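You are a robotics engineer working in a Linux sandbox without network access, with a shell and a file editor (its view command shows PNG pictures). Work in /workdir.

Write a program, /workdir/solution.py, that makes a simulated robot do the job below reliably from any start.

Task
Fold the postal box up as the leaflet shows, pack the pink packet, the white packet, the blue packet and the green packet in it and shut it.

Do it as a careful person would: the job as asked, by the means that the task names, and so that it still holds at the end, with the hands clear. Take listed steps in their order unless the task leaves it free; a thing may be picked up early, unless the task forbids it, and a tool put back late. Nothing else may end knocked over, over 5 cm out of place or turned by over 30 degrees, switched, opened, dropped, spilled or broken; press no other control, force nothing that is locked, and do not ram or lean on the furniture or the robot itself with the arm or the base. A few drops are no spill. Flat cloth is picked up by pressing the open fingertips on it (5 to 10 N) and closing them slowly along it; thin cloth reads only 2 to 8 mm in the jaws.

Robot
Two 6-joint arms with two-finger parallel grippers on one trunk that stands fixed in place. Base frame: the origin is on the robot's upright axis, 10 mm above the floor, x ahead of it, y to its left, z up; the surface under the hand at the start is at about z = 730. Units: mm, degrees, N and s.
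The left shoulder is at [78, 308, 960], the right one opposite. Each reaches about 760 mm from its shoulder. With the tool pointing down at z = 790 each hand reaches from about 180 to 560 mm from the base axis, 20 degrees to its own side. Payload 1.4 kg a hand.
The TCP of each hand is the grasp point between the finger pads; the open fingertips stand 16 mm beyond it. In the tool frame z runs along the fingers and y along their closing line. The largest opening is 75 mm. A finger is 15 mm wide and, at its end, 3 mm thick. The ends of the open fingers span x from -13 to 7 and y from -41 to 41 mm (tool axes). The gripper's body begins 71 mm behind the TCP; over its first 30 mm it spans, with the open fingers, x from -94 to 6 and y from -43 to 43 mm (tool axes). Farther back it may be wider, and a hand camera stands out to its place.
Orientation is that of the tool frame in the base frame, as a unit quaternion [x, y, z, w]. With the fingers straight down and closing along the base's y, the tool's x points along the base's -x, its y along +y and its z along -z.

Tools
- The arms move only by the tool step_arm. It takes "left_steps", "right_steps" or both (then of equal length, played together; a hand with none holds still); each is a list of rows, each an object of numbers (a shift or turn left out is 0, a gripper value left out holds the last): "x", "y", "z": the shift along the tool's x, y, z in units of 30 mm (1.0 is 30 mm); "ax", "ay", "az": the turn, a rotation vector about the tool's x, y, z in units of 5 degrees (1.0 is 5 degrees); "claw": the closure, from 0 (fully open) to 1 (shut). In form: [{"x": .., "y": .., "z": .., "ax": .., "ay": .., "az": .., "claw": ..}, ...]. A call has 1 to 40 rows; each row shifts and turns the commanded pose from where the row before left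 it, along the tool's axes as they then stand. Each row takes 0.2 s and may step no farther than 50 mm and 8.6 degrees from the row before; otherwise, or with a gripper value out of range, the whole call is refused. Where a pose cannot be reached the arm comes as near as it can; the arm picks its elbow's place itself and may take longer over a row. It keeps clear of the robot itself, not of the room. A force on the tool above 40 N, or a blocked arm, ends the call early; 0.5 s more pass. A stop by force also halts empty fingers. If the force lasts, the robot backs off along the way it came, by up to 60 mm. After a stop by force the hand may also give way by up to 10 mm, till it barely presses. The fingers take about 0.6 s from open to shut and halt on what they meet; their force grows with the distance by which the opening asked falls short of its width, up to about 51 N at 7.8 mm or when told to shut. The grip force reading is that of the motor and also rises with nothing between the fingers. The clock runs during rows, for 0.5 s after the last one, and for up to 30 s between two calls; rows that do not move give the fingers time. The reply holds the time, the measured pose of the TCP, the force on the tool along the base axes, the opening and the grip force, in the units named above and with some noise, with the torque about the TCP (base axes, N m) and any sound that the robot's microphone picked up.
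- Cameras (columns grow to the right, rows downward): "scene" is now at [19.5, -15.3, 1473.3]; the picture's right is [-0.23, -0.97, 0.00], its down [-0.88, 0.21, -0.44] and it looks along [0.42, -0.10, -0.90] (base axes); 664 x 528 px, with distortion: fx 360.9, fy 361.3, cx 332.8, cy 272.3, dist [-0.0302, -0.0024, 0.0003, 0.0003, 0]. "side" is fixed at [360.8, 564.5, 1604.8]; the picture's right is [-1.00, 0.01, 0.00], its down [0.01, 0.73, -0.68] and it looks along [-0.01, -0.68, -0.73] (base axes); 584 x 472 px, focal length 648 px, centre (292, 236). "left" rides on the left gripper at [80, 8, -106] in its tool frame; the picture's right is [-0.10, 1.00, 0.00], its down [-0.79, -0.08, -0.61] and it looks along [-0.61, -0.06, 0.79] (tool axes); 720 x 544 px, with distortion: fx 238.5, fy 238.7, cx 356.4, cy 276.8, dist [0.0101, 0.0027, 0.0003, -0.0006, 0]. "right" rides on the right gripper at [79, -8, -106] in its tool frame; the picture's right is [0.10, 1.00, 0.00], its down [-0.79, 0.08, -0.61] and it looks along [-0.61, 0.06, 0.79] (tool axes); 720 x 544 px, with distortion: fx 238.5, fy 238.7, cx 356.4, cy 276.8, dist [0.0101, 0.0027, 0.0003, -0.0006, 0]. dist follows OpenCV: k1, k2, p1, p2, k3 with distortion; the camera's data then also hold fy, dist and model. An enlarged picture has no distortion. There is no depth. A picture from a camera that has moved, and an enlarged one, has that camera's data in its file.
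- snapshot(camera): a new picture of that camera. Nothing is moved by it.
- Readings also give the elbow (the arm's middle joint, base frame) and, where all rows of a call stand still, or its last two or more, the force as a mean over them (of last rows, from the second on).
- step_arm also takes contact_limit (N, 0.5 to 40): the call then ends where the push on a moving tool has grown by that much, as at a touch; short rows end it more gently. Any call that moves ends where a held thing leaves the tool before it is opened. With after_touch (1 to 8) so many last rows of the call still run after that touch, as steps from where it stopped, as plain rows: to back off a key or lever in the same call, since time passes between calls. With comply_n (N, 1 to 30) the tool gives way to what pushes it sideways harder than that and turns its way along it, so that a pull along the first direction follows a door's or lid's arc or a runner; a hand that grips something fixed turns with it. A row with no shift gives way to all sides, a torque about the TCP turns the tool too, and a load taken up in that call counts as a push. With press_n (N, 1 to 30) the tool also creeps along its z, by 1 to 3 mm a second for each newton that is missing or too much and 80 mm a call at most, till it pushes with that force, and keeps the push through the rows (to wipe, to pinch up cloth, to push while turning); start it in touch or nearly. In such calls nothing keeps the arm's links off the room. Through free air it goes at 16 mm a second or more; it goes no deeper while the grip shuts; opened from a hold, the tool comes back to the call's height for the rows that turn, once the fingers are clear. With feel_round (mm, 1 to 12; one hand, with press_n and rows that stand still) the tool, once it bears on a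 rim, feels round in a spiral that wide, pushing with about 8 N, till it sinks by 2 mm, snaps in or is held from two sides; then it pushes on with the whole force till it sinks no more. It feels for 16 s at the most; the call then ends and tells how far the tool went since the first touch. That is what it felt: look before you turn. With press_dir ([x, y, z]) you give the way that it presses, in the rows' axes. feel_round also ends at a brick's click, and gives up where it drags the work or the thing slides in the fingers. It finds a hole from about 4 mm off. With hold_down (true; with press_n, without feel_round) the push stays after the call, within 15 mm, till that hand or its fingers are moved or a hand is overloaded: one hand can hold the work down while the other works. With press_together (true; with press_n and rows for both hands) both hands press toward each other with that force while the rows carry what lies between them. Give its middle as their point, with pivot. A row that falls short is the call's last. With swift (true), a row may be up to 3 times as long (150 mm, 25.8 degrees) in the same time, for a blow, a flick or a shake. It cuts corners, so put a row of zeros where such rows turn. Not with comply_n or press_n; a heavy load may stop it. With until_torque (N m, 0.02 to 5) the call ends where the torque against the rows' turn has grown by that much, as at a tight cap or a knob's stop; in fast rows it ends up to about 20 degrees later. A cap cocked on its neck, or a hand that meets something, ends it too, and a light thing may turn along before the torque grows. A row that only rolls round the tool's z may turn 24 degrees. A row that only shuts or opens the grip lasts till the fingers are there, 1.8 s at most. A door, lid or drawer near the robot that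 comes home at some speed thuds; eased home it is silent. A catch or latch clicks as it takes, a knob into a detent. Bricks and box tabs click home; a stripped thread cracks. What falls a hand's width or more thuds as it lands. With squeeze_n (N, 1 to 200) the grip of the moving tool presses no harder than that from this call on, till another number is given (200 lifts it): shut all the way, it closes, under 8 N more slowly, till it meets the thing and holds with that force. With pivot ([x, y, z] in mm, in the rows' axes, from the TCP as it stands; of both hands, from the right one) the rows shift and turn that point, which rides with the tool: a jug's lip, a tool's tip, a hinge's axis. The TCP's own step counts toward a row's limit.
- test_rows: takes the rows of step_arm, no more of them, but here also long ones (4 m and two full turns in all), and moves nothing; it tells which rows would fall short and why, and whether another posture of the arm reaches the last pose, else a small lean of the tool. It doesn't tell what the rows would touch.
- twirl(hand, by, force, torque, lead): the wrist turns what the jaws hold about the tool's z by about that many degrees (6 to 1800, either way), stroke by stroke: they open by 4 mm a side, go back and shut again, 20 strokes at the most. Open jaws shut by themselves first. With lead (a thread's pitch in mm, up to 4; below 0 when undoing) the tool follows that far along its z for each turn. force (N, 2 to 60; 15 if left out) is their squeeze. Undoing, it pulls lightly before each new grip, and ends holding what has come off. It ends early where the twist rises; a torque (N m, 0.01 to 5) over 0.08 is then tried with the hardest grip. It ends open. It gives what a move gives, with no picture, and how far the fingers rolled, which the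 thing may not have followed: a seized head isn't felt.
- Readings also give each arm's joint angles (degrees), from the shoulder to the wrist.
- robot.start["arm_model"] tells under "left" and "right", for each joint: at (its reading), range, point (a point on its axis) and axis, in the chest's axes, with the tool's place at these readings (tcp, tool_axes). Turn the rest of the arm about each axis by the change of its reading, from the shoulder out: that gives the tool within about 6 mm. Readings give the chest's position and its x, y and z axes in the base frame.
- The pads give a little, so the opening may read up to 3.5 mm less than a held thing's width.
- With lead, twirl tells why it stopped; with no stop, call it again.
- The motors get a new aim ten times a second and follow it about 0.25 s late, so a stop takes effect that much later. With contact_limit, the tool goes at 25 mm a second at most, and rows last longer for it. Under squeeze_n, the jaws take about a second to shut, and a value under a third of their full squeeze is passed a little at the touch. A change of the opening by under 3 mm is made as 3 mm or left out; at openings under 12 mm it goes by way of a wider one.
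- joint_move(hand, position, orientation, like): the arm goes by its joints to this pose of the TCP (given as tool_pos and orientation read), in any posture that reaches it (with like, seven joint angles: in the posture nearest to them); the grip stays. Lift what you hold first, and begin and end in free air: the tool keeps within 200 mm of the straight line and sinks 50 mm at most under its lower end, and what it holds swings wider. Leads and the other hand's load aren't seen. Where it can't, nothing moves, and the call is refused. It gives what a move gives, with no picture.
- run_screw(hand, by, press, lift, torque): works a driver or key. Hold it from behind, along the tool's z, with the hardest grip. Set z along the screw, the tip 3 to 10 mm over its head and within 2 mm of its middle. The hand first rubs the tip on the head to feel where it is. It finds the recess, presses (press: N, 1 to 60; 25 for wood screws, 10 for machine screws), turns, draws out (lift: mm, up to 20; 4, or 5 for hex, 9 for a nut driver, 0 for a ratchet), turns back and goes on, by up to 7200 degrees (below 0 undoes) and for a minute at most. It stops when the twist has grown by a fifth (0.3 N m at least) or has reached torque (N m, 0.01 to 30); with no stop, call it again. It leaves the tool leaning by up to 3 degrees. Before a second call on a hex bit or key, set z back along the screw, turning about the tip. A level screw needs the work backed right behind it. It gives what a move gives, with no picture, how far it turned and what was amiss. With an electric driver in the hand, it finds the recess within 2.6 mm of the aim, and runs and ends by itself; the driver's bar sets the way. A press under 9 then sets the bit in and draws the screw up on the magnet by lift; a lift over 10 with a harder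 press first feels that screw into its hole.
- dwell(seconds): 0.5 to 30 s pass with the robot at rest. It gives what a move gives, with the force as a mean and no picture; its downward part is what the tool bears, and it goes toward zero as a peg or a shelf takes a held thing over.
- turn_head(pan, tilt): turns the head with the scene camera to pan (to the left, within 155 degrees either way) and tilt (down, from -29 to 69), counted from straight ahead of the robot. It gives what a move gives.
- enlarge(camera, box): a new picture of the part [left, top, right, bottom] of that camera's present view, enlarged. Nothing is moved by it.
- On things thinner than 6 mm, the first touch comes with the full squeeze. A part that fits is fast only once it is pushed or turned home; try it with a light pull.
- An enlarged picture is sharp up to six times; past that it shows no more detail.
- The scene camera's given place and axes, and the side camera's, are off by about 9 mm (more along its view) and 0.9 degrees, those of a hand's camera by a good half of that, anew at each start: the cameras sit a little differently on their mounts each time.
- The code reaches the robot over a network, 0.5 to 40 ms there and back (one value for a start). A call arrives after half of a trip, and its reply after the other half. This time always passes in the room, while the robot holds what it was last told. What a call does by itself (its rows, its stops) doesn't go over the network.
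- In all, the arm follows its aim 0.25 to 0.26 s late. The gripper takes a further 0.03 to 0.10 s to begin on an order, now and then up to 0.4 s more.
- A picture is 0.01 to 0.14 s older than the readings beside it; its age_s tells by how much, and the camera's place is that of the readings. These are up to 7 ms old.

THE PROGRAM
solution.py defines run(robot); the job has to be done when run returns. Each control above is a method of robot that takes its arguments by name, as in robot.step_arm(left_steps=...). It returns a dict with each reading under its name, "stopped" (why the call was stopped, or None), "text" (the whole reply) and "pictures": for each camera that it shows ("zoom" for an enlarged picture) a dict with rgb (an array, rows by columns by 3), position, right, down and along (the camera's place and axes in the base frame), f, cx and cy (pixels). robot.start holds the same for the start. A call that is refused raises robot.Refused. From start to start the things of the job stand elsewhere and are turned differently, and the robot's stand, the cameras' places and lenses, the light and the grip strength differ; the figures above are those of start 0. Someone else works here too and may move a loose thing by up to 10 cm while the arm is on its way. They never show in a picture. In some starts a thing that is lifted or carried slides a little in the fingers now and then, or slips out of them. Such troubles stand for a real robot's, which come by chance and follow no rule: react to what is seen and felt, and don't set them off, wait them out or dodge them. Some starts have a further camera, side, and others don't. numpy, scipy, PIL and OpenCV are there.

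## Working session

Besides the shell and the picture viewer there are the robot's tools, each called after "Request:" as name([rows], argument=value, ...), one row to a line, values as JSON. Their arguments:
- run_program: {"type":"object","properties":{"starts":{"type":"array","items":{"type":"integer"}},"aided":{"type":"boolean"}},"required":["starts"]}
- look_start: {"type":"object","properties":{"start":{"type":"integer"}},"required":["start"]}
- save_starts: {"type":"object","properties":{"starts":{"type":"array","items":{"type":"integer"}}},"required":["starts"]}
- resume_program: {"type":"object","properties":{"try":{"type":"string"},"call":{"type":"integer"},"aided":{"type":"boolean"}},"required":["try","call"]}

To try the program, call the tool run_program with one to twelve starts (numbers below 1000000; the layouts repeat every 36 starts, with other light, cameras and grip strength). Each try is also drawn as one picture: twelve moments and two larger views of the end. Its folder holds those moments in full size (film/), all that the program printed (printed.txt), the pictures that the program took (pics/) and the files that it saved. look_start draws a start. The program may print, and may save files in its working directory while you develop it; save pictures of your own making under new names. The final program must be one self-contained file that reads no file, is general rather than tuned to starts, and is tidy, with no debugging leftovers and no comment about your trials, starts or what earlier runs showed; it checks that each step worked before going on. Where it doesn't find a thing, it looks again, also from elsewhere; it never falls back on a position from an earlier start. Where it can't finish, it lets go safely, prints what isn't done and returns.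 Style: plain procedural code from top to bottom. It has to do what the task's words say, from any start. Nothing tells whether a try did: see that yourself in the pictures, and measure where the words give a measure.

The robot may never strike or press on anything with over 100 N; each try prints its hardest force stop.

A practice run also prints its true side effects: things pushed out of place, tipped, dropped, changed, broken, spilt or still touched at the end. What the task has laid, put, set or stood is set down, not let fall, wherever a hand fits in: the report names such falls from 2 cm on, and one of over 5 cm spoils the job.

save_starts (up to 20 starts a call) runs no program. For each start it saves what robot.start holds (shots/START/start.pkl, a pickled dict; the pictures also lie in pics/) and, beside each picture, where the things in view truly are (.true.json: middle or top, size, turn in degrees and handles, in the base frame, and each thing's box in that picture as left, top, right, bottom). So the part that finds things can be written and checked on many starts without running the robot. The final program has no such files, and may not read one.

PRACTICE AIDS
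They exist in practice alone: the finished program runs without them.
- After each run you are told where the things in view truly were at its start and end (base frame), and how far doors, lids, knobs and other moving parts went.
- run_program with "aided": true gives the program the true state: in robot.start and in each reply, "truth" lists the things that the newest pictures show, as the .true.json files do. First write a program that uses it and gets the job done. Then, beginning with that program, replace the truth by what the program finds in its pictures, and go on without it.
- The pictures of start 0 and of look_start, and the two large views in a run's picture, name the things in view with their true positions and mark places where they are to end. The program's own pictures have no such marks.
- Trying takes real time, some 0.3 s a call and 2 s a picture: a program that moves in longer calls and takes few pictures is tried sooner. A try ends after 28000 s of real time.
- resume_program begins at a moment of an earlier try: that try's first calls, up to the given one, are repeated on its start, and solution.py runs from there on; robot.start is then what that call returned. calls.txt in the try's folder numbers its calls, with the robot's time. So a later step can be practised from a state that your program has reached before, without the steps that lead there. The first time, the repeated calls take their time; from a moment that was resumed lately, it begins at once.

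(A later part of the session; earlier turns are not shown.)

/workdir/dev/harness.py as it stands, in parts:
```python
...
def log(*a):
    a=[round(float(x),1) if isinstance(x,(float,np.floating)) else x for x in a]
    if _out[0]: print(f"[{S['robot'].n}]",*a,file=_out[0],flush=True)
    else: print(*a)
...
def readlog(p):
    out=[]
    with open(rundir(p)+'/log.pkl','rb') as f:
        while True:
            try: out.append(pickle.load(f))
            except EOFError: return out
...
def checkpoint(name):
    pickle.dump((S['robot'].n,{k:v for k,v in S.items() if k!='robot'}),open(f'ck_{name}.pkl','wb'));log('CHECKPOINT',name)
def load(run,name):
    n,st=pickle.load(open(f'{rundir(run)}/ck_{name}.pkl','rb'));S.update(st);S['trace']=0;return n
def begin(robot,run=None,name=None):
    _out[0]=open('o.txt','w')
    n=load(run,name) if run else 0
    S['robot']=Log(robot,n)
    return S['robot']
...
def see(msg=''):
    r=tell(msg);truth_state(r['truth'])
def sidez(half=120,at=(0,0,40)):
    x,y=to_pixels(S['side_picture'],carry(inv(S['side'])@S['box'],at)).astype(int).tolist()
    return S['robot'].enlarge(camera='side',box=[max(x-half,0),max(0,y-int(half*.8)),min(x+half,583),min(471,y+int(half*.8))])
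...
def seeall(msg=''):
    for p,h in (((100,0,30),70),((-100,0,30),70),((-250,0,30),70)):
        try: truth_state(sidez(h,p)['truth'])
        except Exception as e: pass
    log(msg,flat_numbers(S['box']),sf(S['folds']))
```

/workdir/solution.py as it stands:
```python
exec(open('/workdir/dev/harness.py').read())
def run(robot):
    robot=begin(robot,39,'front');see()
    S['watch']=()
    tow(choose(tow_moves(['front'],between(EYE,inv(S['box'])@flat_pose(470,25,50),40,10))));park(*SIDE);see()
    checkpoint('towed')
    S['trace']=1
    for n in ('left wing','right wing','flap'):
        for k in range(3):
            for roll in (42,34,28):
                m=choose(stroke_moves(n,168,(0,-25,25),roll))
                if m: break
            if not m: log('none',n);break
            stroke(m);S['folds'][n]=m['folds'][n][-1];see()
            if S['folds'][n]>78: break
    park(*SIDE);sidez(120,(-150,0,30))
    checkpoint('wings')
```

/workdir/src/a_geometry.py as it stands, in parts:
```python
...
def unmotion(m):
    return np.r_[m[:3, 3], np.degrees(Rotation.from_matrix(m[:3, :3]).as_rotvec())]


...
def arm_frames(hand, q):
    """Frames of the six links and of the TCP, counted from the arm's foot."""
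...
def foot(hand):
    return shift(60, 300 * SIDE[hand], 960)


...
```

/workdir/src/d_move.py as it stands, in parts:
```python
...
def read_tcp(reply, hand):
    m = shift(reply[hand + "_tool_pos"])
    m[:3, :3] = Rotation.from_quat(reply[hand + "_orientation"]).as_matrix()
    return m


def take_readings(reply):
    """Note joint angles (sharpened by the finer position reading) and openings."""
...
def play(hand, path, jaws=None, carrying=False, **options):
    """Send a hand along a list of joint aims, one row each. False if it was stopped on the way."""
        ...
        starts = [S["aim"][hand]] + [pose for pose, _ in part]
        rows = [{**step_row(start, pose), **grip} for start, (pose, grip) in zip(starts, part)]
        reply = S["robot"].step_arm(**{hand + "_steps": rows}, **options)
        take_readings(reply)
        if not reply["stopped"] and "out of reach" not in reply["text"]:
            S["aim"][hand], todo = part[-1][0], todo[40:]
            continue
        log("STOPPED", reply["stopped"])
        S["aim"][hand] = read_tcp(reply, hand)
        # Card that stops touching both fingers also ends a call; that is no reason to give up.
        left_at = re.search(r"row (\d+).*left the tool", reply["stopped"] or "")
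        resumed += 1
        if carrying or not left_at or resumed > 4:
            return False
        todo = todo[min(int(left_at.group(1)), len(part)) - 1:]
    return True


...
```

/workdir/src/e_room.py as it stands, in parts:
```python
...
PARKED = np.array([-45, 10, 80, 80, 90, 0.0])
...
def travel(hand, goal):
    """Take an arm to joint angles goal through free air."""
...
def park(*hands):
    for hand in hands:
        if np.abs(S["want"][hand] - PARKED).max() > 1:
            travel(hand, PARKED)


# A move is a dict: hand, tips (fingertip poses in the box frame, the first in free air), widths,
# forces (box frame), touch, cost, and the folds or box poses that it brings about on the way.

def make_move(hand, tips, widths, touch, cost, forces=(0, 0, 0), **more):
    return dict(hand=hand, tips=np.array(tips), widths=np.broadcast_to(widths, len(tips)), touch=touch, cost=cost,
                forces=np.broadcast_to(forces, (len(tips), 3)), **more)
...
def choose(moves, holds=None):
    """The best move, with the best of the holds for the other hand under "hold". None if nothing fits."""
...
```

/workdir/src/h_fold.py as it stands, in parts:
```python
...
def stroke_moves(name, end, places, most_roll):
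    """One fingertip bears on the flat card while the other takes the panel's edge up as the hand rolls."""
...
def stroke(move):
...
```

```bash
cd /workdir && cat dev/harness.py dev/dry.py src/c_camera.py; cat dev/o
```

```text
# dev harness: loads src/*.py into one namespace, logs calls, checkpoints state
import glob,pickle,os,sys,time,copy
import numpy as np
np.set_printoptions(precision=1,suppress=True,linewidth=200)
for _f in sorted(glob.glob('/workdir/src/[a-z]_*.py')): exec(compile(open(_f).read(),_f,'exec'))
_out=[None]
def log(*a):
    a=[round(float(x),1) if isinstance(x,(float,np.floating)) else x for x in a]
    if _out[0]: print(f"[{S['robot'].n}]",*a,file=_out[0],flush=True)
    else: print(*a)
class Log:
    def __init__(s,robot,n=0):
        s.r=robot;s.start=robot.start;s.Refused=robot.Refused;s.n=n;s.truth=robot.start.get('truth')
        s.f=open('log.pkl','wb');pickle.dump((n,'start',{},robot.start),s.f)
    def __getattr__(s,n):
        def f(**k):
            s.n+=1
            r=getattr(s.r,n)(**k);pickle.dump((s.n,n,k,r),s.f);s.f.flush();s.truth=r.get('truth')
            for l in r['text'].split('\n'):
                if 'sound' in l or 'click' in l or 'heard' in l or 'short' in l: log('TEXT',l)
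            return r
        return f
def readlog(p):
    out=[]
    with open(rundir(p)+'/log.pkl','rb') as f:
        while True:
            try: out.append(pickle.load(f))
            except EOFError: return out
def rundir(p): return glob.glob(f'/workdir/runs/{int(p):03d}_*')[0]
def checkpoint(name):
    pickle.dump((S['robot'].n,{k:v for k,v in S.items() if k!='robot'}),open(f'ck_{name}.pkl','wb'));log('CHECKPOINT',name)
def load(run,name):
    n,st=pickle.load(open(f'{rundir(run)}/ck_{name}.pkl','rb'));S.update(st);S['trace']=0;return n
def begin(robot,run=None,name=None):
    _out[0]=open('o.txt','w')
    n=load(run,name) if run else 0
    S['robot']=Log(robot,n)
    return S['robot']
NAMES={'front wall':'front','wall top':'top','inner wall':'inner','back wall':'back','lid flap':'flap','left lid wing':'left wing','right lid wing':'right wing'}
def truefolds(things):
    return {NAMES.get(t['name'][11:],t['name'][11:]):t['now'] for t in things if 'now' in t and t['name'].startswith('postal box')}
def truebox(things):
    t=[t for t in things if t['name']=='postal box']
    return (t[0]['centre'],t[0]['yaw']-90,t[0]['tilt']) if t else None
def zoom(at,half=110):
    pic=S['scene_picture'];x,y=to_pixels(pic,carry(inv(S['scene']),at)).astype(int).tolist()
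    return S['robot'].enlarge(camera='scene',box=[x-half,y-int(half*.79),x+half,y+int(half*.79)])
def tell(msg='',cam=None):
    r=S['robot'].snapshot(camera=cam) if cam else zoom(carry(S['box'],[-30,0,40]),130)
    log(msg,truebox(r['truth']),sf(truefolds(r['truth'])))
    return r
DOWN=turn(1,180)
def ori(heading,lean,side=0,roll=0):
    # box frame; fingers lean toward heading by lean; roll 0: camera side faces heading
    return turn(2,heading)@turn(1,-lean)@turn(0,side)@turn(0,180)@turn(2,roll)
def at(p,R): return S['box']@shift(np.array(p,float))@R
def here(h): return (inv(S['box'])@tip_pose(h))[:3,3]
def jm(h,q):
    if np.shape(q)==(4,4): q=tip_joints(h,q)
    assert joint_room(q)>-8,q
    a=S['want'][h];n=int(np.abs(q-a).max()/6)+1
    follow(h,np.linspace(a,q,n+1)[1:])
def st(h,m=''): log(m,h,'tip',here(h),'want',(inv(S['box'])@tip_pose(h,S['want'][h]))[:3,3],'dq',S['q'][h]-S['want'][h],'F',S['box'][:3,:3].T@S['reply'][h+'_ft_force'],S['width'][h],S['reply'][h+'_finger_force'])
PARK=np.array([-45,10,80,80,90,0.])
def bf(*f): return S['box'][:3,:3]@f
def sync(r):
    c,yaw,_=truebox(r['truth']);S['box']=flat_pose(c[0],c[1],yaw)
def truth_state(things):
    S.setdefault('folds',{n:0. for n in CREASES});S.setdefault('packets',{});S.setdefault('obstacles',[])
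    S['folds'].update(truefolds(things))
    if truebox(things): c,yaw,_=truebox(things);S['box']=flat_pose(c[0],c[1],yaw)
    for t in things:
        if t['name']=='packet':
            n=min(PACKETS,key=lambda n:norm(np.sort(PACKETS[n])-np.sort(t['size'])));S['packets'][n]=flat_pose(*t['centre'][:2],t['yaw'])
def true_leaflet(t):
    F=flat_pose(*t['centre'][:2],t['yaw'])
    if F[:2,1]@F[:2,3]<0: F=F@turn(2,180)
    return [(F@shift(0,-96,0)@turn(0,60)@shift(0,152,-60),(210,152,60))]
def see(msg=''):
    r=tell(msg);truth_state(r['truth'])
def sidez(half=120,at=(0,0,40)):
    x,y=to_pixels(S['side_picture'],carry(inv(S['side'])@S['box'],at)).astype(int).tolist()
    return S['robot'].enlarge(camera='side',box=[max(x-half,0),max(0,y-int(half*.8)),min(x+half,583),min(471,y+int(half*.8))])
def felt(h):
    q=S['q'][h];J=np.array([force_lead(h,q[None],f)[0] for f in np.eye(3)]).T
    w=1/np.array([.3,.8,.7,.5,.5,.5])
    return S['box'][:3,:3].T@np.linalg.lstsq(J*w[:,None],(aimed_joints(h)-q)*w,rcond=None)[0]
def trace(move,i):
    if S.get('trace'):
        h=move['hand'];t=S['robot'].truth or [];f=truefolds(t);b=truebox(t)
        R=lambda v:' '.join(f'{x:.0f}' for x in v)
        log(i,' '.join(f"{short(k)} {v[i]:.0f}/{f.get(k,np.nan):.0f}" for k,v in move['folds'].items()),' '.join(f'{short(k)} {f.get(k,np.nan):.0f}' for k in S.get('watch',())),'| err',R(here(h)-move['tips'][i][:3,3]),'| F',R(felt(h)),'w',R([S['width'][h],S['reply'][h+'_finger_force']]),'| box',R(flat_numbers(inv(S['box'])@flat_pose(*b[0][:2],b[1]))) if b else '',b and b[2])
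def short(k): return ''.join(w[0] for w in k.split()).upper() if ' ' in k else k
def sf(f): return ' '.join(f'{short(k)} {f[k]:.0f}' for k in CREASES if abs(f.get(k,0))>.6)
def seeall(msg=''):
    for p,h in (((100,0,30),70),((-100,0,30),70),((-250,0,30),70)):
        try: truth_state(sidez(h,p)['truth'])
        except Exception as e: pass
    log(msg,flat_numbers(S['box']),sf(S['folds']))
# dry run of solution.py against a kinematic stand-in (no physics, no pictures)
import os,sys,time
src=open('/workdir/solution.py').read()
os.makedirs('/tmp/dry',exist_ok=True);os.chdir('/tmp/dry')
exec(src)
class Fake:
    Refused=RuntimeError
    start={'truth':[]}
    def __init__(s): s.p=None
    def rep(s):
        if s.p is None: s.p={h:foot(h)@arm_frames(h,S['q'][h])[-1] for h in SIDE};s.w=dict(S['width'])
        r={'stopped':None,'text':'','truth':[],'pictures':{}}
        for h in SIDE:
            q=arm_joints(h,inv(foot(h))@s.p[h]);assert np.isfinite(q).all(),'unreachable'
            r.update({h+'_tool_pos':s.p[h][:3,3],h+'_orientation':Rotation.from_matrix(s.p[h][:3,:3]).as_quat(),h+'_joint angles':np.insert(q,2,0),h+'_width':s.w[h],h+'_finger_force':0,h+'_ft_force':np.zeros(3)})
        return r
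    def step_arm(s,**k):
        s.rep()
        for h in SIDE:
            rows=k.get(h+'_steps') or []
            assert len(rows)<=40
            for r in rows:
                if 'claw' in r: s.w[h]=max(75*(1-r['claw']),2.3)
            if rows: s.p[h]=foot(h)@arm_frames(h,S['want'][h])[-1]
        return s.rep()
    def __getattr__(s,n): return lambda **k:s.rep()
t=time.time()
try: run(Fake())
finally: print(open('o.txt').read()[-int(sys.argv[1]) if len(sys.argv)>1 else -1500:],'dry time',round(time.time()-t,1))
# ---------------------------------------------------------------- pictures

def stated_pose(picture):
    """The camera's pose in the base frame, as the robot states it."""
    m = shift(picture["position"])
    axes = np.array([picture["right"], picture["down"], picture["along"]]).T
    m[:3, :3] = Rotation.from_matrix(axes).as_matrix()
    return m


def to_pixels(picture, points):
    """Pixels of points that are given in the camera's frame."""
    z = np.maximum(points[..., 2], 1)
    x, y = points[..., 0] / z, points[..., 1] / z
    if picture.get("dist") is not None:
        k1, k2, p1, p2, k3 = picture["dist"]
        r = np.minimum(x * x + y * y, 4)
        g = 1 + k1 * r + k2 * r * r + k3 * r ** 3
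        x, y = (x * g + 2 * p1 * x * y + p2 * (r + 2 * x * x), y * g + p1 * (r + 2 * y * y) + 2 * p2 * x * y)
    return np.stack([picture["cx"] + picture["f"] * x, picture["cy"] + picture.get("fy", picture["f"]) * y], -1) - 0.5


def sample(image, pixels):
    """Image values at pixel positions of any shape; zero outside the image."""
    xy = np.clip(pixels, -1e4, 1e4).astype(np.float32)
    grid = xy.reshape(-1, xy.shape[-2], 2)
    values = cv2.remap(image, grid[..., 0], grid[..., 1], cv2.INTER_LINEAR)
    return values.reshape(xy.shape[:-1] + image.shape[2:])


def colour_maps(picture):
    """How much card each pixel holds, and masks of card and of table."""
    rgb = cv2.GaussianBlur(picture["rgb"].astype(np.float32), (0, 0), 0.8) + 2
    red = np.log(rgb[..., 0] / rgb[..., 1])
    yellow = np.log(rgb[..., 1] / rgb[..., 2])
    table = (red < -0.17) & (rgb[..., 1] > 20)
    card = (red > 0.1) & (yellow > 0.15) & (rgb[..., 0] > 25)
    table_red = np.exp(np.median(red[table])) if table.any() else 0.7
    return rgb[..., 0] - table_red * rgb[..., 1], card.astype(np.float32), table.astype(np.float32)


def trace_rim(picture, maps, view, reach):
    """Where card meets table, near where view (blank to camera) puts the flat blank's rim."""
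    amount, card, table = maps
    points = carry(view, RIM)
    at = to_pixels(picture, points)
    along = to_pixels(picture, carry(view, RIM + np.cross([0, 0, 1], RIM_OUT))) - at
    out = unit(along[:, ::-1] * [1, -1])
    out *= np.sign(((to_pixels(picture, carry(view, RIM + RIM_OUT)) - at) * out).sum(1))[:, None]
    thick = np.maximum(((to_pixels(picture, carry(view, RIM - [0, 0, CARD])) - at) * out).sum(1), 0)
    steps = np.arange(-reach, reach + 0.1, 0.5)
    n = out[:, None]
    line = at[:, None] + steps[:, None] * n
    drop = sample(amount, line - 0.75 * n) - sample(amount, line + 0.75 * n)
    fits = (sample(card, line - 2.5 * n) > 0.9) & (sample(table, line + (3 + thick[:, None, None]) * n) > 0.9)
    score = drop * fits * (1 - 0.5 * np.abs(steps) / reach)
    i = np.arange(len(at))
    j = np.clip(score.argmax(1), 1, len(steps) - 2)
    for _ in range(2):
        j = np.clip(j + (drop[i, j + 1] > drop[i, j]) - (drop[i, j - 1] > drop[i, j]).astype(int), 1, len(steps) - 2)
    peak = (drop[i, j + 1] - drop[i, j - 1]) / (2 * drop[i, j] - drop[i, j + 1] - drop[i, j - 1] + 1e-6)
    found = at + (steps[j] + 0.25 * np.clip(peak, -1, 1))[:, None] * out
    good = (score[i, j] > 1.5) & (points[:, 2] > 20)
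    return RIM[good], found[good], out[good]


def rim_errors(picture, view, traced):
    points, found, out = traced
    return ((to_pixels(picture, carry(view, points)) - found) * out).sum(1)


def fit_rim(picture, view, reaches=(40, 30, 20, 12, 8, 5, 4)):
    """Refine view (blank to camera); also gives the rim points that agree with it."""
    maps = colour_maps(picture)
    for reach in reaches:
        traced = trace_rim(picture, maps, view, reach)
        fit = least_squares(lambda x: np.r_[rim_errors(picture, motion(x) @ view, traced), x * reach / 40],
                            np.zeros(6), loss="cauchy", f_scale=reach / 8, max_nfev=15)
        view = motion(fit.x) @ view
    agree = np.abs(rim_errors(picture, view, traced)) < 0.7
    return view, tuple(part[agree] for part in traced)


def hand_camera(hand, q, cal=None):
    """True pose of a hand's camera in the table frame."""
    cal = S["cal"][hand] if cal is None else cal
    return true_frames(hand, q, cal)[-1] @ S["mount"][hand] @ motion(cal[18:24])


def fit_arm(hand, sights):
    """Calibrate an arm from (joint readings, picture, traced rim, box pose) of several views."""
    qs = np.array([sight[0] for sight in sights])

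    def errors(x):
        cameras = inv(hand_camera(hand, qs + np.c_[x[24:] * 0.12, np.zeros((len(qs), 5))],
                                  CAL_MEAN + CAL_SPREAD * x[:24]))
        return np.concatenate([rim_errors(picture, camera @ box, traced) / 0.6
                               for camera, (_, picture, traced, box) in zip(cameras, sights)] + [x])

    fit = least_squares(errors, np.r_[(S["cal"][hand] - CAL_MEAN) / CAL_SPREAD, np.zeros(len(qs))], method="lm")
    S["cal"][hand] = CAL_MEAN + CAL_SPREAD * fit.x[:24]
    return 0.6 * np.sqrt(np.mean(fit.fun[:-len(fit.x)] ** 2))
#!/bin/bash
d=$(ls -dv /workdir/runs/* | tail -1); echo $d; cat $d/o.txt
```

Request:
resume_program(try="039_start25", call=559, aided=true)

```text
start 25: the program ran to its end; ended at 1085 s after 157 calls; force stops 1, the hardest at 42 N; side effects: none; picture: runs/040_start25/film.png
truly, at the start (base frame, mm): postal box middle [399.0, -1.0, 736.0], turned 151.0 degrees; packet middle [579.0, 335.0, 748.0], turned -2.0 degrees; postal box inside top [398.0, -2.0, 738.0], turned 151.0 degrees; packet middle [517.0, 255.0, 744.0], turned 3.0 degrees; packet middle [587.0, 162.0, 745.0], turned -153.0 degrees; packet middle [694.0, 255.0, 749.0], turned -61.0 degrees; postal box back wall middle [344.0, -103.0, 736.0], turned to -0.0 degrees (shut 90.0, open 0.0); postal box right back ear middle [229.0, -40.0, 736.0], turned to 0.0 degrees (shut 90.0, open 0.0); postal box lid middle [291.0, -200.0, 736.0], turned to 0.0 degrees (shut 90.0, open 0.0); postal box right side middle [284.0, 61.0, 736.0], turned to 0.0 degrees (shut 90.0, open 0.0); postal box right lid wing middle [183.0, -145.0, 736.0], turned to 0.0 degrees (shut 90.0, open 0.0); postal box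 left back ear middle [459.0, -164.0, 736.0], turned to 0.0 degrees (shut 90.0, open 0.0); postal box left side middle [514.0, -63.0, 736.0], turned to 0.0 degrees (shut 90.0, open 0.0); postal box right front ear middle [340.0, 165.0, 736.0], turned to -0.0 degrees (shut 90.0, open 0.0); postal box left lid wing middle [395.0, -260.0, 736.0], turned to 0.0 degrees (shut 90.0, open 0.0); postal box front wall middle [454.0, 101.0, 736.0], turned to -0.0 degrees (shut 90.0, open 0.0)
truly, at the end (base frame, mm): postal box middle [517.0, 59.0, 736.0], turned 138.0 degrees; packet middle [579.0, 335.0, 748.0], turned -2.0 degrees; postal box inside top [516.0, 58.0, 738.0], turned 138.0 degrees; packet middle [517.0, 255.0, 744.0], turned 3.0 degrees; packet middle [591.0, 167.0, 745.0], turned -152.0 degrees; packet middle [694.0, 255.0, 749.0], turned -61.0 degrees; plywood divider middle [93.0, -647.0, 793.0], turned -127.0 degrees; plywood divider middle [71.0, -677.0, 793.0], turned -127.0 degrees; plywood divider middle [48.0, -708.0, 793.0], turned -127.0 degrees; divider holder middle [48.0, -708.0, 747.0], turned -127.0 degrees; plywood divider middle [25.0, -738.0, 793.0], turned -127.0 degrees; postal box lid flap middle [295.0, -188.0, 736.0], turned to 0.0 degrees (shut 90.0, open 0.0); plywood divider middle [3.0, -769.0, 793.0], turned -127.0 degrees; postal box left lid wing middle [453.0, -192.0, 736.0], turned to 0.1 degrees (shut 90.0, open 0.0)
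truly, parts that move: postal box back wall turns from 90 (shut) to 0 (open) degrees: -0 at the start, -1.9 to 1 on the way, -0 at the end; postal box right back ear turns from 90 (shut) to 0 (open) degrees: 0 at the start, -3.4 to 0 on the way, -3.4 at the end; postal box lid turns from 90 (shut) to 0 (open) degrees: 0 at the start, 0 to 0 on the way, 0 at the end; postal box right side turns from 90 (shut) to 0 (open) degrees: 0 at the start, 0 to 88.9 on the way, 88.8 at the end; postal box right lid wing turns from 90 (shut) to 0 (open) degrees: 0 at the start, 0 to 0.1 on the way, 0.1 at the end; postal box left back ear turns from 90 (shut) to 0 (open) degrees: 0 at the start, 0 to 92.5 on the way, 84.3 at the end; postal box left side turns from 90 (shut) to 0 (open) degrees: 0 at the start, 0 to 88.9 on the way, 88.8 at the end; postal box right front ear turns from 90 (shut) to 0 (open) degrees: -0 at the start, -0 to 93 on the way, 89.6 at the end
```

```bash
cd /workdir && dev/o
```

```text
/workdir/runs/040_start25
[560]  ([316.0, 28.0, 736.0], 68.0, 0) 
[569]  ([471.0, 22.0, 736.0], 51.0, 0) 
[569] CHECKPOINT towed
[569] stroke right 49.5 [ 10.5  35.2 114.5  18.5  77.2 -35. ] [71.  70.8 70.1 68.7 67.2 65.3 62.3 59.6 55.5]
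[574] 3 LW 1/1  | err 61 2 18 | F -6 -6 -20 w 75 0 | box 0 0 -0 0
[576] 5 LW 9/0  | err 45 42 8 | F -8 -4 -16 w 60 0 | box 0 0 -0 0
[577] 6 LW 18/0  | err 40 47 4 | F -7 -5 -17 w 60 0 | box 0 0 -0 0
[578] 7 LW 29/0  | err 35 53 -1 | F -6 -5 -19 w 57 0 | box 0 0 -0 0
[579] 8 LW 37/0  | err 33 53 -4 | F -5 -6 -19 w 57 0 | box 0 0 -0 0
[580] 9 LW 46/0  | err 33 53 -5 | F -5 -6 -19 w 54 0 | box 0 0 -0 0
[581] 10 LW 57/0  | err 33 52 -6 | F -1 -9 -25 w 51 0 | box 1 -1 -0 0
[582] 11 LW 66/0  | err 38 49 -6 | F -2 -8 -20 w 48 0 | box 5 -3 -0 0
[583] 12 LW 77/0  | err 50 41 -4 | F -6 -3 -10 w 44 0 | box 17 -10 1 0
[586]  ([490.0, 30.0, 736.0], 52.0, 0) RBE -3 LS 89 LFE 90 LBE 84
[586] stroke right 39.2 [  8.3  36.2 112.4  20.3  76.6 -38.2] [71.  70.8 70.2 69.2 67.3 65.4 63.2 60.6 56.7]
[590] 3 LW 0/0  | err 64 2 15 | F -8 -6 -19 w 75 0 | box 0 -0 0 0
[592] 5 LW 9/0  | err 47 43 6 | F -8 -4 -16 w 60 0 | box 1 1 -1 0
[593] 6 LW 17/0  | err 43 50 2 | F -8 -5 -15 w 57 0 | box 1 1 -1 0
[594] 7 LW 26/0  | err 38 56 -2 | F -8 -5 -17 w 57 0 | box 1 1 -1 0
[595] 8 LW 37/0  | err 36 54 -4 | F -6 -6 -20 w 57 0 | box 1 1 -1 0
[596] 9 LW 46/0  | err 36 53 -5 | F -5 -7 -21 w 54 0 | box 0 -0 -1 0
[597] 10 LW 54/0  | err 36 53 -5 | F -2 -9 -25 w 51 0 | box 1 -1 -1 0
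[598] 11 LW 63/0  | err 38 51 -6 | F -0 -11 -27 w 48 0 | box 3 -2 -1 0
[599] 12 LW 74/0  | err 50 43 -5 | F -4 -6 -16 w 44 0 | box 15 -9 -1 0
[602]  ([506.0, 36.0, 736.0], 51.0, 0) RBE -3 LS 89 LFE 90 LBE 84
[602] stroke right 40.3 [  5.   33.8 120.1   6.5  67.8 -37.7] [71.1 70.8 70.2 69.2 67.3 65.4 63.2 60.7 56.7]
[606] 3 LW 0/0  | err 49 11 8 | F -12 -5 -10 w 75 0 | box 0 -0 -0 0
[608] 5 LW 9/0  | err 40 45 3 | F -13 -4 -8 w 60 0 | box 3 8 -2 0
[609] 6 LW 17/0  | err 37 52 -2 | F -13 -4 -7 w 58 0 | box 2 10 -3 0
[610] 7 LW 26/0  | err 34 55 -4 | F -11 -4 -10 w 57 0 | box 2 10 -3 0
[611] 8 LW 37/0  | err 33 55 -5 | F -9 -4 -12 w 54 0 | box 2 10 -3 0
[612] 9 LW 46/0  | err 33 54 -5 | F -6 -6 -18 w 54 0 | box 2 10 -3 0
[613] 10 LW 54/0  | err 37 54 -6 | F -2 -8 -25 w 51 0 | box 6 10 -3 0
[614] 11 LW 63/0  | err 43 52 -6 | F -4 -7 -20 w 47 0 | box 12 9 -3 0
[615] 12 LW 74/0  | err 54 46 -5 | F -10 -2 -9 w 44 0 | box 16 7 -3 0
[618]  ([513.0, 55.0, 736.0], 48.0, 0) RBE -3 LS 89 LFE 90 LBE 84
[618] stroke right 58.1 [50.1 45.9 96.5 44.1 91.8  5.9] [71.1 70.8 70.2 69.2 67.3 65.4 63.2 60.7 56.7]
[622] 3 RW 0/0  | err 89 9 44 | F -1 2 -33 w 75 0 | box 0 0 0 0
[624] 5 RW 9/0  | err 93 -18 42 | F -2 -0 -28 w 60 0 | box 0 0 0 0
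[625] 6 RW 17/0  | err 94 -24 41 | F -2 1 -30 w 60 0 | box 0 0 0 0
[626] 7 RW 26/0  | err 97 -29 41 | F -2 1 -30 w 57 0 | box 0 0 0 0
[627] 8 RW 37/0  | err 100 -36 36 | F -2 2 -27 w 57 0 | box 0 0 0 0
[628] 9 RW 46/0  | err 103 -42 34 | F -2 2 -25 w 54 0 | box 0 0 0 0
[629] 10 RW 54/0  | err 107 -47 31 | F -3 2 -23 w 51 0 | box 0 0 0 0
[630] 11 RW 63/0  | err 110 -52 27 | F -3 2 -21 w 48 0 | box 0 0 0 0
[631] 12 RW 74/0  | err 115 -56 20 | F -4 1 -18 w 45 0 | box 0 0 0 0
[634]  ([513.0, 55.0, 736.0], 48.0, 0) RS 89 RFE 90 RBE -3 LS 89 LBE 84
[634] stroke right 58.1 [50.1 45.9 96.5 44.1 91.8  5.9] [71.1 70.8 70.2 69.2 67.3 65.4 63.2 60.7 56.7]
[638] 3 RW 0/0  | err 91 12 40 | F -2 2 -31 w 75 0 | box 0 0 0 0
[640] 5 RW 9/0  | err 95 -18 41 | F -2 0 -27 w 60 0 | box 0 0 0 0
[641] 6 RW 17/0  | err 95 -23 40 | F -2 1 -30 w 60 0 | box 0 0 0 0
[642] 7 RW 26/0  | err 97 -28 40 | F -2 1 -29 w 57 0 | box 0 0 0 0
[643] 8 RW 37/0  | err 100 -36 36 | F -2 2 -27 w 57 0 | box 0 0 0 0
[644] 9 RW 46/0  | err 102 -40 33 | F -3 2 -24 w 54 0 | box 0 0 0 0
[645] 10 RW 54/0  | err 106 -46 30 | F -3 2 -22 w 51 0 | box 0 0 0 0
[646] 11 RW 63/0  | err 109 -50 25 | F -4 1 -19 w 48 0 | box 0 0 0 0
[647] 12 RW 74/0  | err 115 -55 19 | F -4 1 -17 w 45 0 | box 0 0 0 0
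[650]  ([513.0, 55.0, 736.0], 48.0, 0) RS 89 RFE 90 RBE -3 LS 89 LBE 84
[650] stroke right 58.1 [50.1 45.9 96.5 44.1 91.8  5.9] [71.1 70.8 70.2 69.2 67.3 65.4 63.2 60.7 56.7]
[654] 3 RW 0/0  | err 91 11 42 | F -1 2 -32 w 75 0 | box 0 0 0 0
[656] 5 RW 9/0  | err 94 -18 43 | F -2 -0 -29 w 60 0 | box 0 0 0 0
[657] 6 RW 17/0  | err 93 -24 41 | F -1 1 -31 w 60 0 | box 0 0 0 0
[658] 7 RW 26/0  | err 96 -27 42 | F -1 1 -30 w 57 0 | box 0 0 0 0
[659] 8 RW 37/0  | err 99 -34 39 | F -2 1 -27 w 57 0 | box 0 0 0 0
[660] 9 RW 46/0  | err 102 -41 37 | F -2 2 -25 w 54 0 | box 0 0 0 0
[661] 10 RW 54/0  | err 106 -45 33 | F -3 2 -23 w 51 0 | box 0 0 0 0
[662] 11 RW 63/0  | err 110 -50 29 | F -3 2 -21 w 48 0 | box 0 0 0 0
[663] 12 RW 74/0  | err 115 -56 21 | F -4 1 -18 w 45 0 | box 0 0 0 0
[666]  ([513.0, 55.0, 736.0], 48.0, 0) RS 89 RFE 90 RBE -3 LS 89 LBE 84
[666] stroke right 42.9 [ 14.7  26.  131.7  18.1  94.3  60.3] [71.1 70.8 70.2 69.2 67.3 65.5 63.2 60.7 56.8]
[670] 3 flap 0/0  | err 56 2 12 | F -10 -4 -14 w 75 0 | box 0 0 0 0
[672] 5 flap 9/0  | err 98 -10 30 | F -5 -4 -19 w 60 0 | box 1 -0 0 0
[673] 6 flap 17/0  | err 109 -13 33 | F -3 -4 -23 w 60 0 | box 1 -0 0 0
[674] 7 flap 26/0  | err 120 -15 35 | F -3 -4 -26 w 57 0 | box 1 -0 0 0
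[675] 8 flap 37/0  | err 133 -16 34 | F -2 -4 -28 w 57 0 | box 1 -0 0 0
[676] 9 flap 46/0  | err 145 -18 32 | F -3 -4 -29 w 54 0 | box 1 -0 0 0
[677] 10 flap 54/0  | err 155 -19 29 | F -3 -4 -30 w 51 0 | box 1 -0 0 0
[678] 11 flap 63/0  | err 165 -21 23 | F -4 -3 -30 w 48 0 | box 1 -0 0 0
[679] 12 flap 74/0  | err 176 -20 16 | F -5 -3 -31 w 45 0 | box 1 -0 0 0
[682]  ([514.0, 56.0, 736.0], 48.0, 0) RS 89 RBE -3 LS 89 LBE 84
[682] stroke right 42.2 [ 14.8  26.1 131.4  18.3  94.3  60.5] [71.1 70.8 70.2 69.2 67.3 65.5 63.2 60.7 56.8]
[686] 3 flap 0/0  | err 55 0 12 | F -9 -4 -16 w 75 0 | box 0 0 0 0
[688] 5 flap 9/0  | err 98 -8 30 | F -6 -4 -18 w 60 0 | box 1 -0 0 0
[689] 6 flap 17/0  | err 109 -11 32 | F -4 -4 -22 w 57 0 | box 1 -0 0 0
[690] 7 flap 26/0  | err 119 -13 33 | F -3 -4 -25 w 57 0 | box 1 -0 0 0
[691] 8 flap 37/0  | err 134 -17 33 | F -3 -4 -27 w 57 0 | box 1 -0 0 0
[692] 9 flap 46/0  | err 146 -18 32 | F -3 -4 -28 w 54 0 | box 1 -0 0 0
[693] 10 flap 54/0  | err 157 -18 30 | F -3 -4 -30 w 51 0 | box 1 -0 0 0
[694] 11 flap 63/0  | err 166 -20 25 | F -4 -4 -30 w 48 0 | box 1 -0 0 0
[695] 12 flap 74/0  | err 177 -19 17 | F -5 -4 -31 w 45 0 | box 1 -0 0 0
[698]  ([515.0, 57.0, 736.0], 48.0, 0) RS 89 RBE -3 LS 89 LBE 84
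[698] stroke right 41.6 [ 15.   26.3 131.1  18.4  94.3  60.6] [71.1 70.8 70.2 69.2 67.3 65.5 63.2 60.7 56.8]
[702] 3 flap 0/0  | err 55 2 12 | F -10 -4 -15 w 75 0 | box 0 0 0 0
[704] 5 flap 9/0  | err 99 -10 32 | F -4 -4 -21 w 60 0 | box 2 1 0 0
[705] 6 flap 17/0  | err 109 -12 34 | F -3 -4 -24 w 57 0 | box 2 1 0 0
[706] 7 flap 26/0  | err 118 -13 35 | F -3 -4 -26 w 57 0 | box 2 1 0 0
[707] 8 flap 37/0  | err 133 -16 35 | F -2 -4 -28 w 54 0 | box 2 1 0 0
[708] 9 flap 46/0  | err 144 -18 34 | F -2 -4 -29 w 54 0 | box 2 1 0 0
[709] 10 flap 54/0  | err 155 -18 29 | F -3 -4 -29 w 51 0 | box 2 1 0 0
[710] 11 flap 63/0  | err 166 -19 25 | F -4 -4 -30 w 48 0 | box 2 1 0 0
[711] 12 flap 74/0  | err 176 -19 16 | F -5 -4 -31 w 45 0 | box 2 1 0 0
[714]  ([517.0, 59.0, 736.0], 48.0, 0) RS 89 RBE -3 LS 89 LBE 84
[716] CHECKPOINT wings
```

View /workdir/runs/040_start25/film.png

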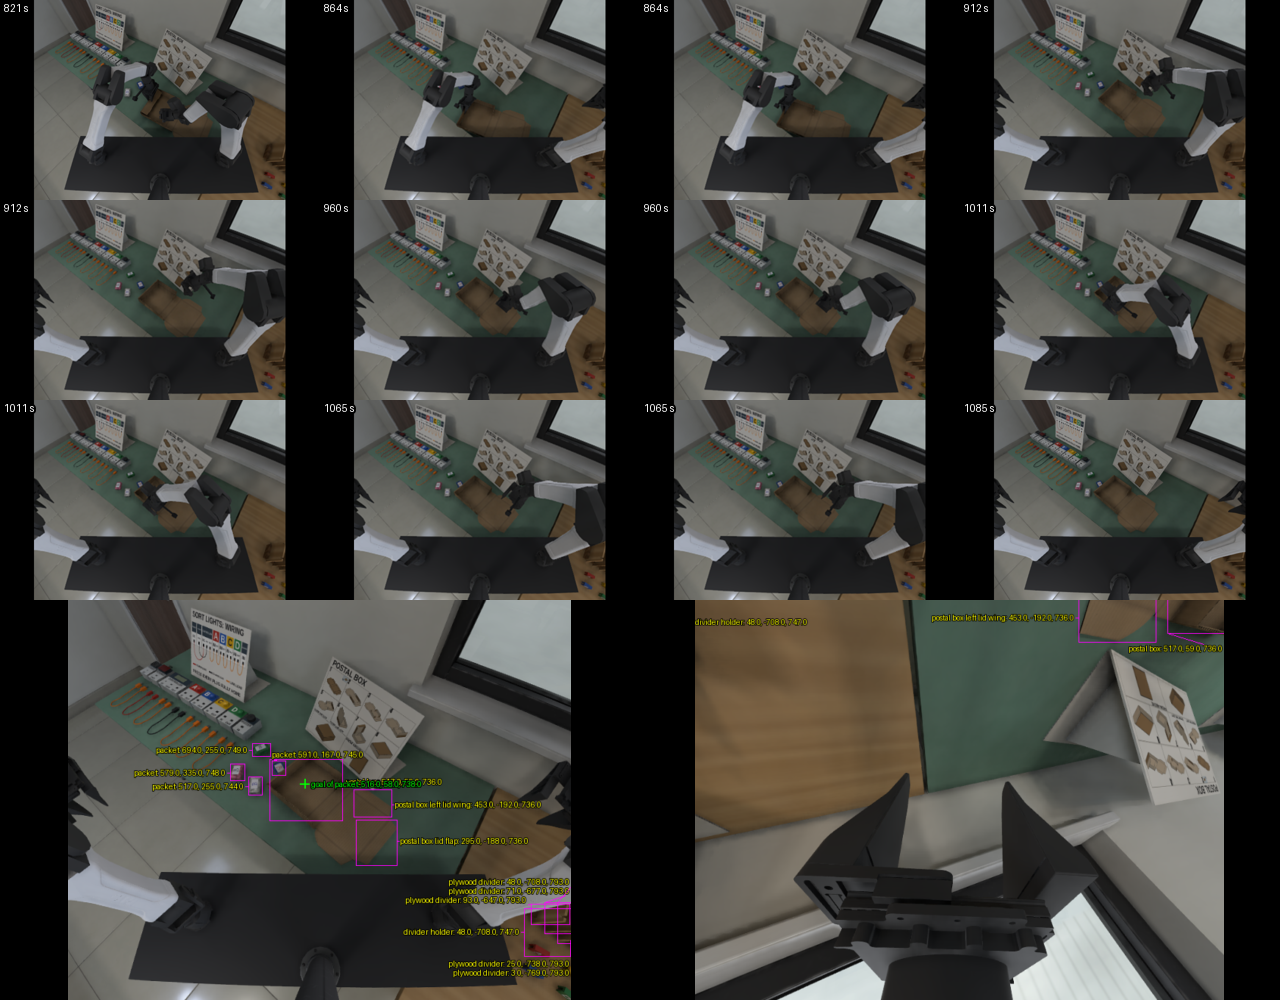

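```bash
cd /workdir && cat > /tmp/t.py <<'E'
exec(open('/workdir/dev/harness.py').read())
load(39,'front')
for h in SIDE: print(h,unmotion(inv(read_tcp(S['reply'],h))@S['aim'][h]))
for n,name,k,r in readlog(39):
    if n>535: print(n,name,[(a,len(b)) for a,b in k.items() if 'steps' in a],r.get('right_tool_pos'),r.get('right_ft_force'),r.get('stopped'))
E
python3 /tmp/t.py
```

```text
left [ -5.8  -0.1 -14.5   0.   -0.8   0.3]
right [  5.3  17.4 -64.8  21.6   0.1  -1.3]
536 enlarge [] None None None
537 step_arm [('left_steps', 3)] [298.7, -523.2, 969.8] [-2.3, 3.9, -1.8] None
538 enlarge [] None None None
539 step_arm [('left_steps', 3)] [298.7, -523.2, 969.8] [-1.8, 4.2, -2.3] None
540 enlarge [] None None None
541 step_arm [('left_steps', 3)] [298.7, -523.2, 969.8] [-3.2, 3.7, -2.1] None
542 enlarge [] None None None
543 step_arm [('left_steps', 3)] [298.7, -523.2, 969.8] [-2.4, 3.6, -1.0] None
544 enlarge [] None None None
545 step_arm [('left_steps', 3)] [298.7, -523.2, 969.8] [-2.8, 3.5, -0.8] None
546 enlarge [] None None None
547 step_arm [('left_steps', 3)] [298.7, -523.2, 969.8] [-2.4, 3.2, -1.6] None
548 enlarge [] None None None
549 step_arm [('left_steps', 3)] [298.5, -523.6, 969.9] [0.9, 0.2, -0.2] stopped in row 3 (left hand): the force on the tool passed its limit at 42 N (the readings are from after the stop); the commanded pose is now the measured one
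550 enlarge [] None None None
551 enlarge [] None None None
552 step_arm [('left_steps', 4)] [298.5, -523.6, 969.8] [-0.1, 0.4, -0.2] None
553 enlarge [] None None None
554 step_arm [('left_steps', 2)] [298.5, -523.6, 969.8] [-0.7, -0.4, 0.4] None
555 enlarge [] None None None
556 step_arm [('left_steps', 13)] [298.5, -523.6, 969.8] [-0.7, 0.0, -0.1] None
557 enlarge [] None None None
558 step_arm [('left_steps', 16)] [298.5, -523.5, 969.8] [-0.1, 0.5, -0.3] None
559 enlarge [] None None None
```

```bash
cd /workdir && cat > /tmp/t.py <<'E'
exec(open('/workdir/dev/harness.py').read())
L=readlog(39)
print(L[-2][3]['text'])
import glob
for d in range(1,40):
    try: L=readlog(d)
    except Exception as e: continue
    for x in L:
        try:
            n,name,k,r=x
        except: break
        if r.get('stopped') or name=='joint_move': print(d,n,name,(r.get('stopped') or '')[:200])
E
python3 /tmp/t.py | tail -60
```

```text
time_s: 882.9
left_tool_pos: [273.7, 518.1, 1027.4]
left_orientation: [-0.382, 0.92, 0.038, 0.081]
left_ft_force: [-2.1, -3.1, -3.9]
left_ft_torque: [0.06, -0.04, 0.08]
left_width: 32.2
left_finger_force: 0.0
left_joint angles: [-45.3, 8.5, 0.0, 83.7, 77.6, 90.4, -0.2]
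left_elbow: [102.0, 342.0, 1221.0]
right_tool_pos: [298.5, -523.5, 969.8]
right_orientation: [0.365, 0.908, 0.146, 0.148]
right_ft_force: [-0.1, 0.5, -0.3]
right_ft_torque: [-0.02, 0.0, 0.0]
right_width: 0.0
right_finger_force: 40.6
right_joint angles: [-53.7, 15.2, 0.0, 91.4, 67.5, 66.7, -8.7]
right_elbow: [113.1, -371.9, 1215.0]
left joints allow a turn about the tool's z of: [120.0, -120.0]
chest position: [0.0, 0.0, 960.0]
chest axes: [[1.0, 0.0, 0.0], [0.0, 1.0, 0.0], [0.0, 0.0, 1.0]]
head pan, tilt: [0.1, 62.0]
stops so far: 1, the hardest at 42 N
9 74 step_arm stopped in row 6 (left hand): the force on the tool passed its limit at 40 N (the readings are from after the stop); the commanded pose is now the measured one
31 456 step_arm stopped in row 3 (left hand): the held thing left the tool; the commanded pose is now the measured one
32 486 step_arm stopped in row 6 (left hand): the held thing left the tool; the commanded pose is now the measured one
34 500 step_arm stopped in row 2 (left hand): the held thing left the tool; the commanded pose is now the measured one
38 499 step_arm stopped in row 1 (left hand): the held thing left the tool; the commanded pose is now the measured one
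38 503 step_arm stopped in row 1 (left hand): the held thing left the tool; the commanded pose is now the measured one
38 506 step_arm stopped in row 4 (left hand): the held thing left the tool; the commanded pose is now the measured one
39 506 step_arm stopped in row 3 (left hand): the held thing left the tool; the commanded pose is now the measured one
39 549 step_arm stopped in row 3 (left hand): the force on the tool passed its limit at 42 N (the readings are from after the stop); the commanded pose is now the measured one
```

```bash
cd /workdir && python3 - <<'E'
p='src/d_move.py';s=open(p).read()
s=s.replace('''        S["aim"][hand] = read_tcp(reply, hand)
''','''        S["aim"] = {arm: read_tcp(reply, arm) for arm in SIDE}
        S["unsure"] = set(SIDE)
''')
open(p,'w').write(s)
p='src/e_room.py';s=open(p).read()
s=s.replace('''            travel(hand, PARKED)
''','''            travel(hand, PARKED)
        if hand in S["unsure"]:
            # A stop leaves the commanded pose only roughly known; a joint move sets it anew.
            S["aim"][hand] = aim = foot(hand) @ arm_frames(hand, PARKED)[-1]
            take_readings(S["robot"].joint_move(hand=hand, position=aim[:3, 3].tolist(), like=np.insert(PARKED, 2, 0).tolist(),
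                                                orientation=Rotation.from_matrix(aim[:3, :3]).as_quat().tolist()))
            S["unsure"].remove(hand)
''')
open(p,'w').write(s)
p='dev/harness.py';s=open(p).read()
s=s.replace("S['trace']=0;return n","S['trace']=0;S.setdefault('unsure',set());return n")
open(p,'w').write(s)
E
cat > solution.py <<'E'
exec(open('/workdir/dev/harness.py').read())
def run(robot):
    robot=begin(robot,40,'towed');see()
    S['unsure']=set(SIDE);park(*SIDE)
    log(S['reply']['text'][-300:])
    for h in SIDE:
        log(h,S['q'][h]-PARKED)
        for s in (1,-1):
            play(h,[PARKED+4*s,PARKED+4*s,PARKED+2*s,PARKED]);log(h,s,S['q'][h]-PARKED)
    checkpoint('towed')
    S['watch']=()
    S['trace']=1
    for n in ('left wing',):
        for k in range(3):
            for roll in (42,34,28):
                m=choose(stroke_moves(n,168,(0,-25,25),roll))
                if m: break
            if not m: log('none',n);break
            stroke(m);S['folds'][n]=m['folds'][n][-1];seeall()
            if S['folds'][n]>78: break
    park(*SIDE);sidez(120,(-150,0,30))
    checkpoint('wings')
E
python3 dev/dry.py 300
```

```text
n  | err -0 0 -0 | F -0 4 -20 w 15 0 | box  None
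[607] 11 LW 150/nan  | err -0 0 -0 | F -0 5 -19 w 9 0 | box  None
[608] 12 LW 168/nan  | err -0 0 -0 | F -0 4 -22 w 4 0 | box  None
[613]  [471.  22.  51.] front 90 top 79 inner 100 RS 89 RFE 90 RBE -3 LS 89 LFE 90 LBE 84 LW 93
[615] CHECKPOINT wings
 dry time 0.3
```

Request:
resume_program(try="040_start25", call=569, aided=true)

```text
start 25: the program ran to its end; ended at 979 s after 64 calls; force stops 0; side effects: none; picture: runs/041_start25/film.png
truly, at the start (base frame, mm): postal box middle [399.0, -1.0, 736.0], turned 151.0 degrees; packet middle [579.0, 335.0, 748.0], turned -2.0 degrees; postal box inside top [398.0, -2.0, 738.0], turned 151.0 degrees; packet middle [517.0, 255.0, 744.0], turned 3.0 degrees; packet middle [587.0, 162.0, 745.0], turned -153.0 degrees; packet middle [694.0, 255.0, 749.0], turned -61.0 degrees; postal box back wall middle [344.0, -103.0, 736.0], turned to -0.0 degrees (shut 90.0, open 0.0); postal box right back ear middle [229.0, -40.0, 736.0], turned to 0.0 degrees (shut 90.0, open 0.0); postal box lid middle [291.0, -200.0, 736.0], turned to 0.0 degrees (shut 90.0, open 0.0); postal box right side middle [284.0, 61.0, 736.0], turned to 0.0 degrees (shut 90.0, open 0.0); postal box right lid wing middle [183.0, -145.0, 736.0], turned to 0.0 degrees (shut 90.0, open 0.0); postal box left back ear middle [459.0, -164.0, 736.0], turned to 0.0 degrees (shut 90.0, open 0.0); postal box left side middle [514.0, -63.0, 736.0], turned to 0.0 degrees (shut 90.0, open 0.0); postal box right front ear middle [340.0, 165.0, 736.0], turned to -0.0 degrees (shut 90.0, open 0.0); postal box left lid wing middle [395.0, -260.0, 736.0], turned to 0.0 degrees (shut 90.0, open 0.0); postal box front wall middle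 [454.0, 101.0, 736.0], turned to -0.0 degrees (shut 90.0, open 0.0)
truly, at the end (base frame, mm): postal box middle [474.0, 19.0, 736.0], turned 142.0 degrees; packet middle [579.0, 335.0, 748.0], turned -2.0 degrees; postal box inside top [473.0, 18.0, 738.0], turned 142.0 degrees; packet middle [517.0, 255.0, 744.0], turned 3.0 degrees; packet middle [587.0, 162.0, 745.0], turned -153.0 degrees; packet middle [694.0, 255.0, 749.0], turned -61.0 degrees; plywood divider middle [93.0, -647.0, 793.0], turned -127.0 degrees; plywood divider middle [71.0, -677.0, 793.0], turned -127.0 degrees; plywood divider middle [48.0, -708.0, 793.0], turned -127.0 degrees; postal box lid flap middle [267.0, -241.0, 736.0], turned to 0.1 degrees (shut 90.0, open 0.0); plywood divider middle [25.0, -738.0, 793.0], turned -127.0 degrees; divider holder middle [48.0, -708.0, 747.0], turned -127.0 degrees; postal box left lid wing middle [425.0, -236.0, 737.0], turned to 3.6 degrees (shut 90.0, open 0.0); plywood divider middle [3.0, -769.0, 793.0], turned -127.0 degrees
truly, parts that move: postal box back wall turns from 90 (shut) to 0 (open) degrees: -0 at the start, -0.1 to -0 on the way, -0 at the end; postal box right back ear turns from 90 (shut) to 0 (open) degrees: 0 at the start, -3.4 to 0 on the way, -3.4 at the end; postal box lid turns from 90 (shut) to 0 (open) degrees: 0 at the start, 0 to 0.3 on the way, 0 at the end; postal box right side turns from 90 (shut) to 0 (open) degrees: 0 at the start, 0 to 88.9 on the way, 88.8 at the end; postal box right lid wing turns from 90 (shut) to 0 (open) degrees: 0 at the start, 0 to 0.1 on the way, 0.1 at the end; postal box left back ear turns from 90 (shut) to 0 (open) degrees: 0 at the start, 0 to 83.8 on the way, 83.8 at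 the end; postal box left side turns from 90 (shut) to 0 (open) degrees: 0 at the start, 0 to 88.9 on the way, 88.8 at the end; postal box right front ear turns from 90 (shut) to 0 (open) degrees: -0 at the start, -0 to -0 on the way, -0 at the end
```

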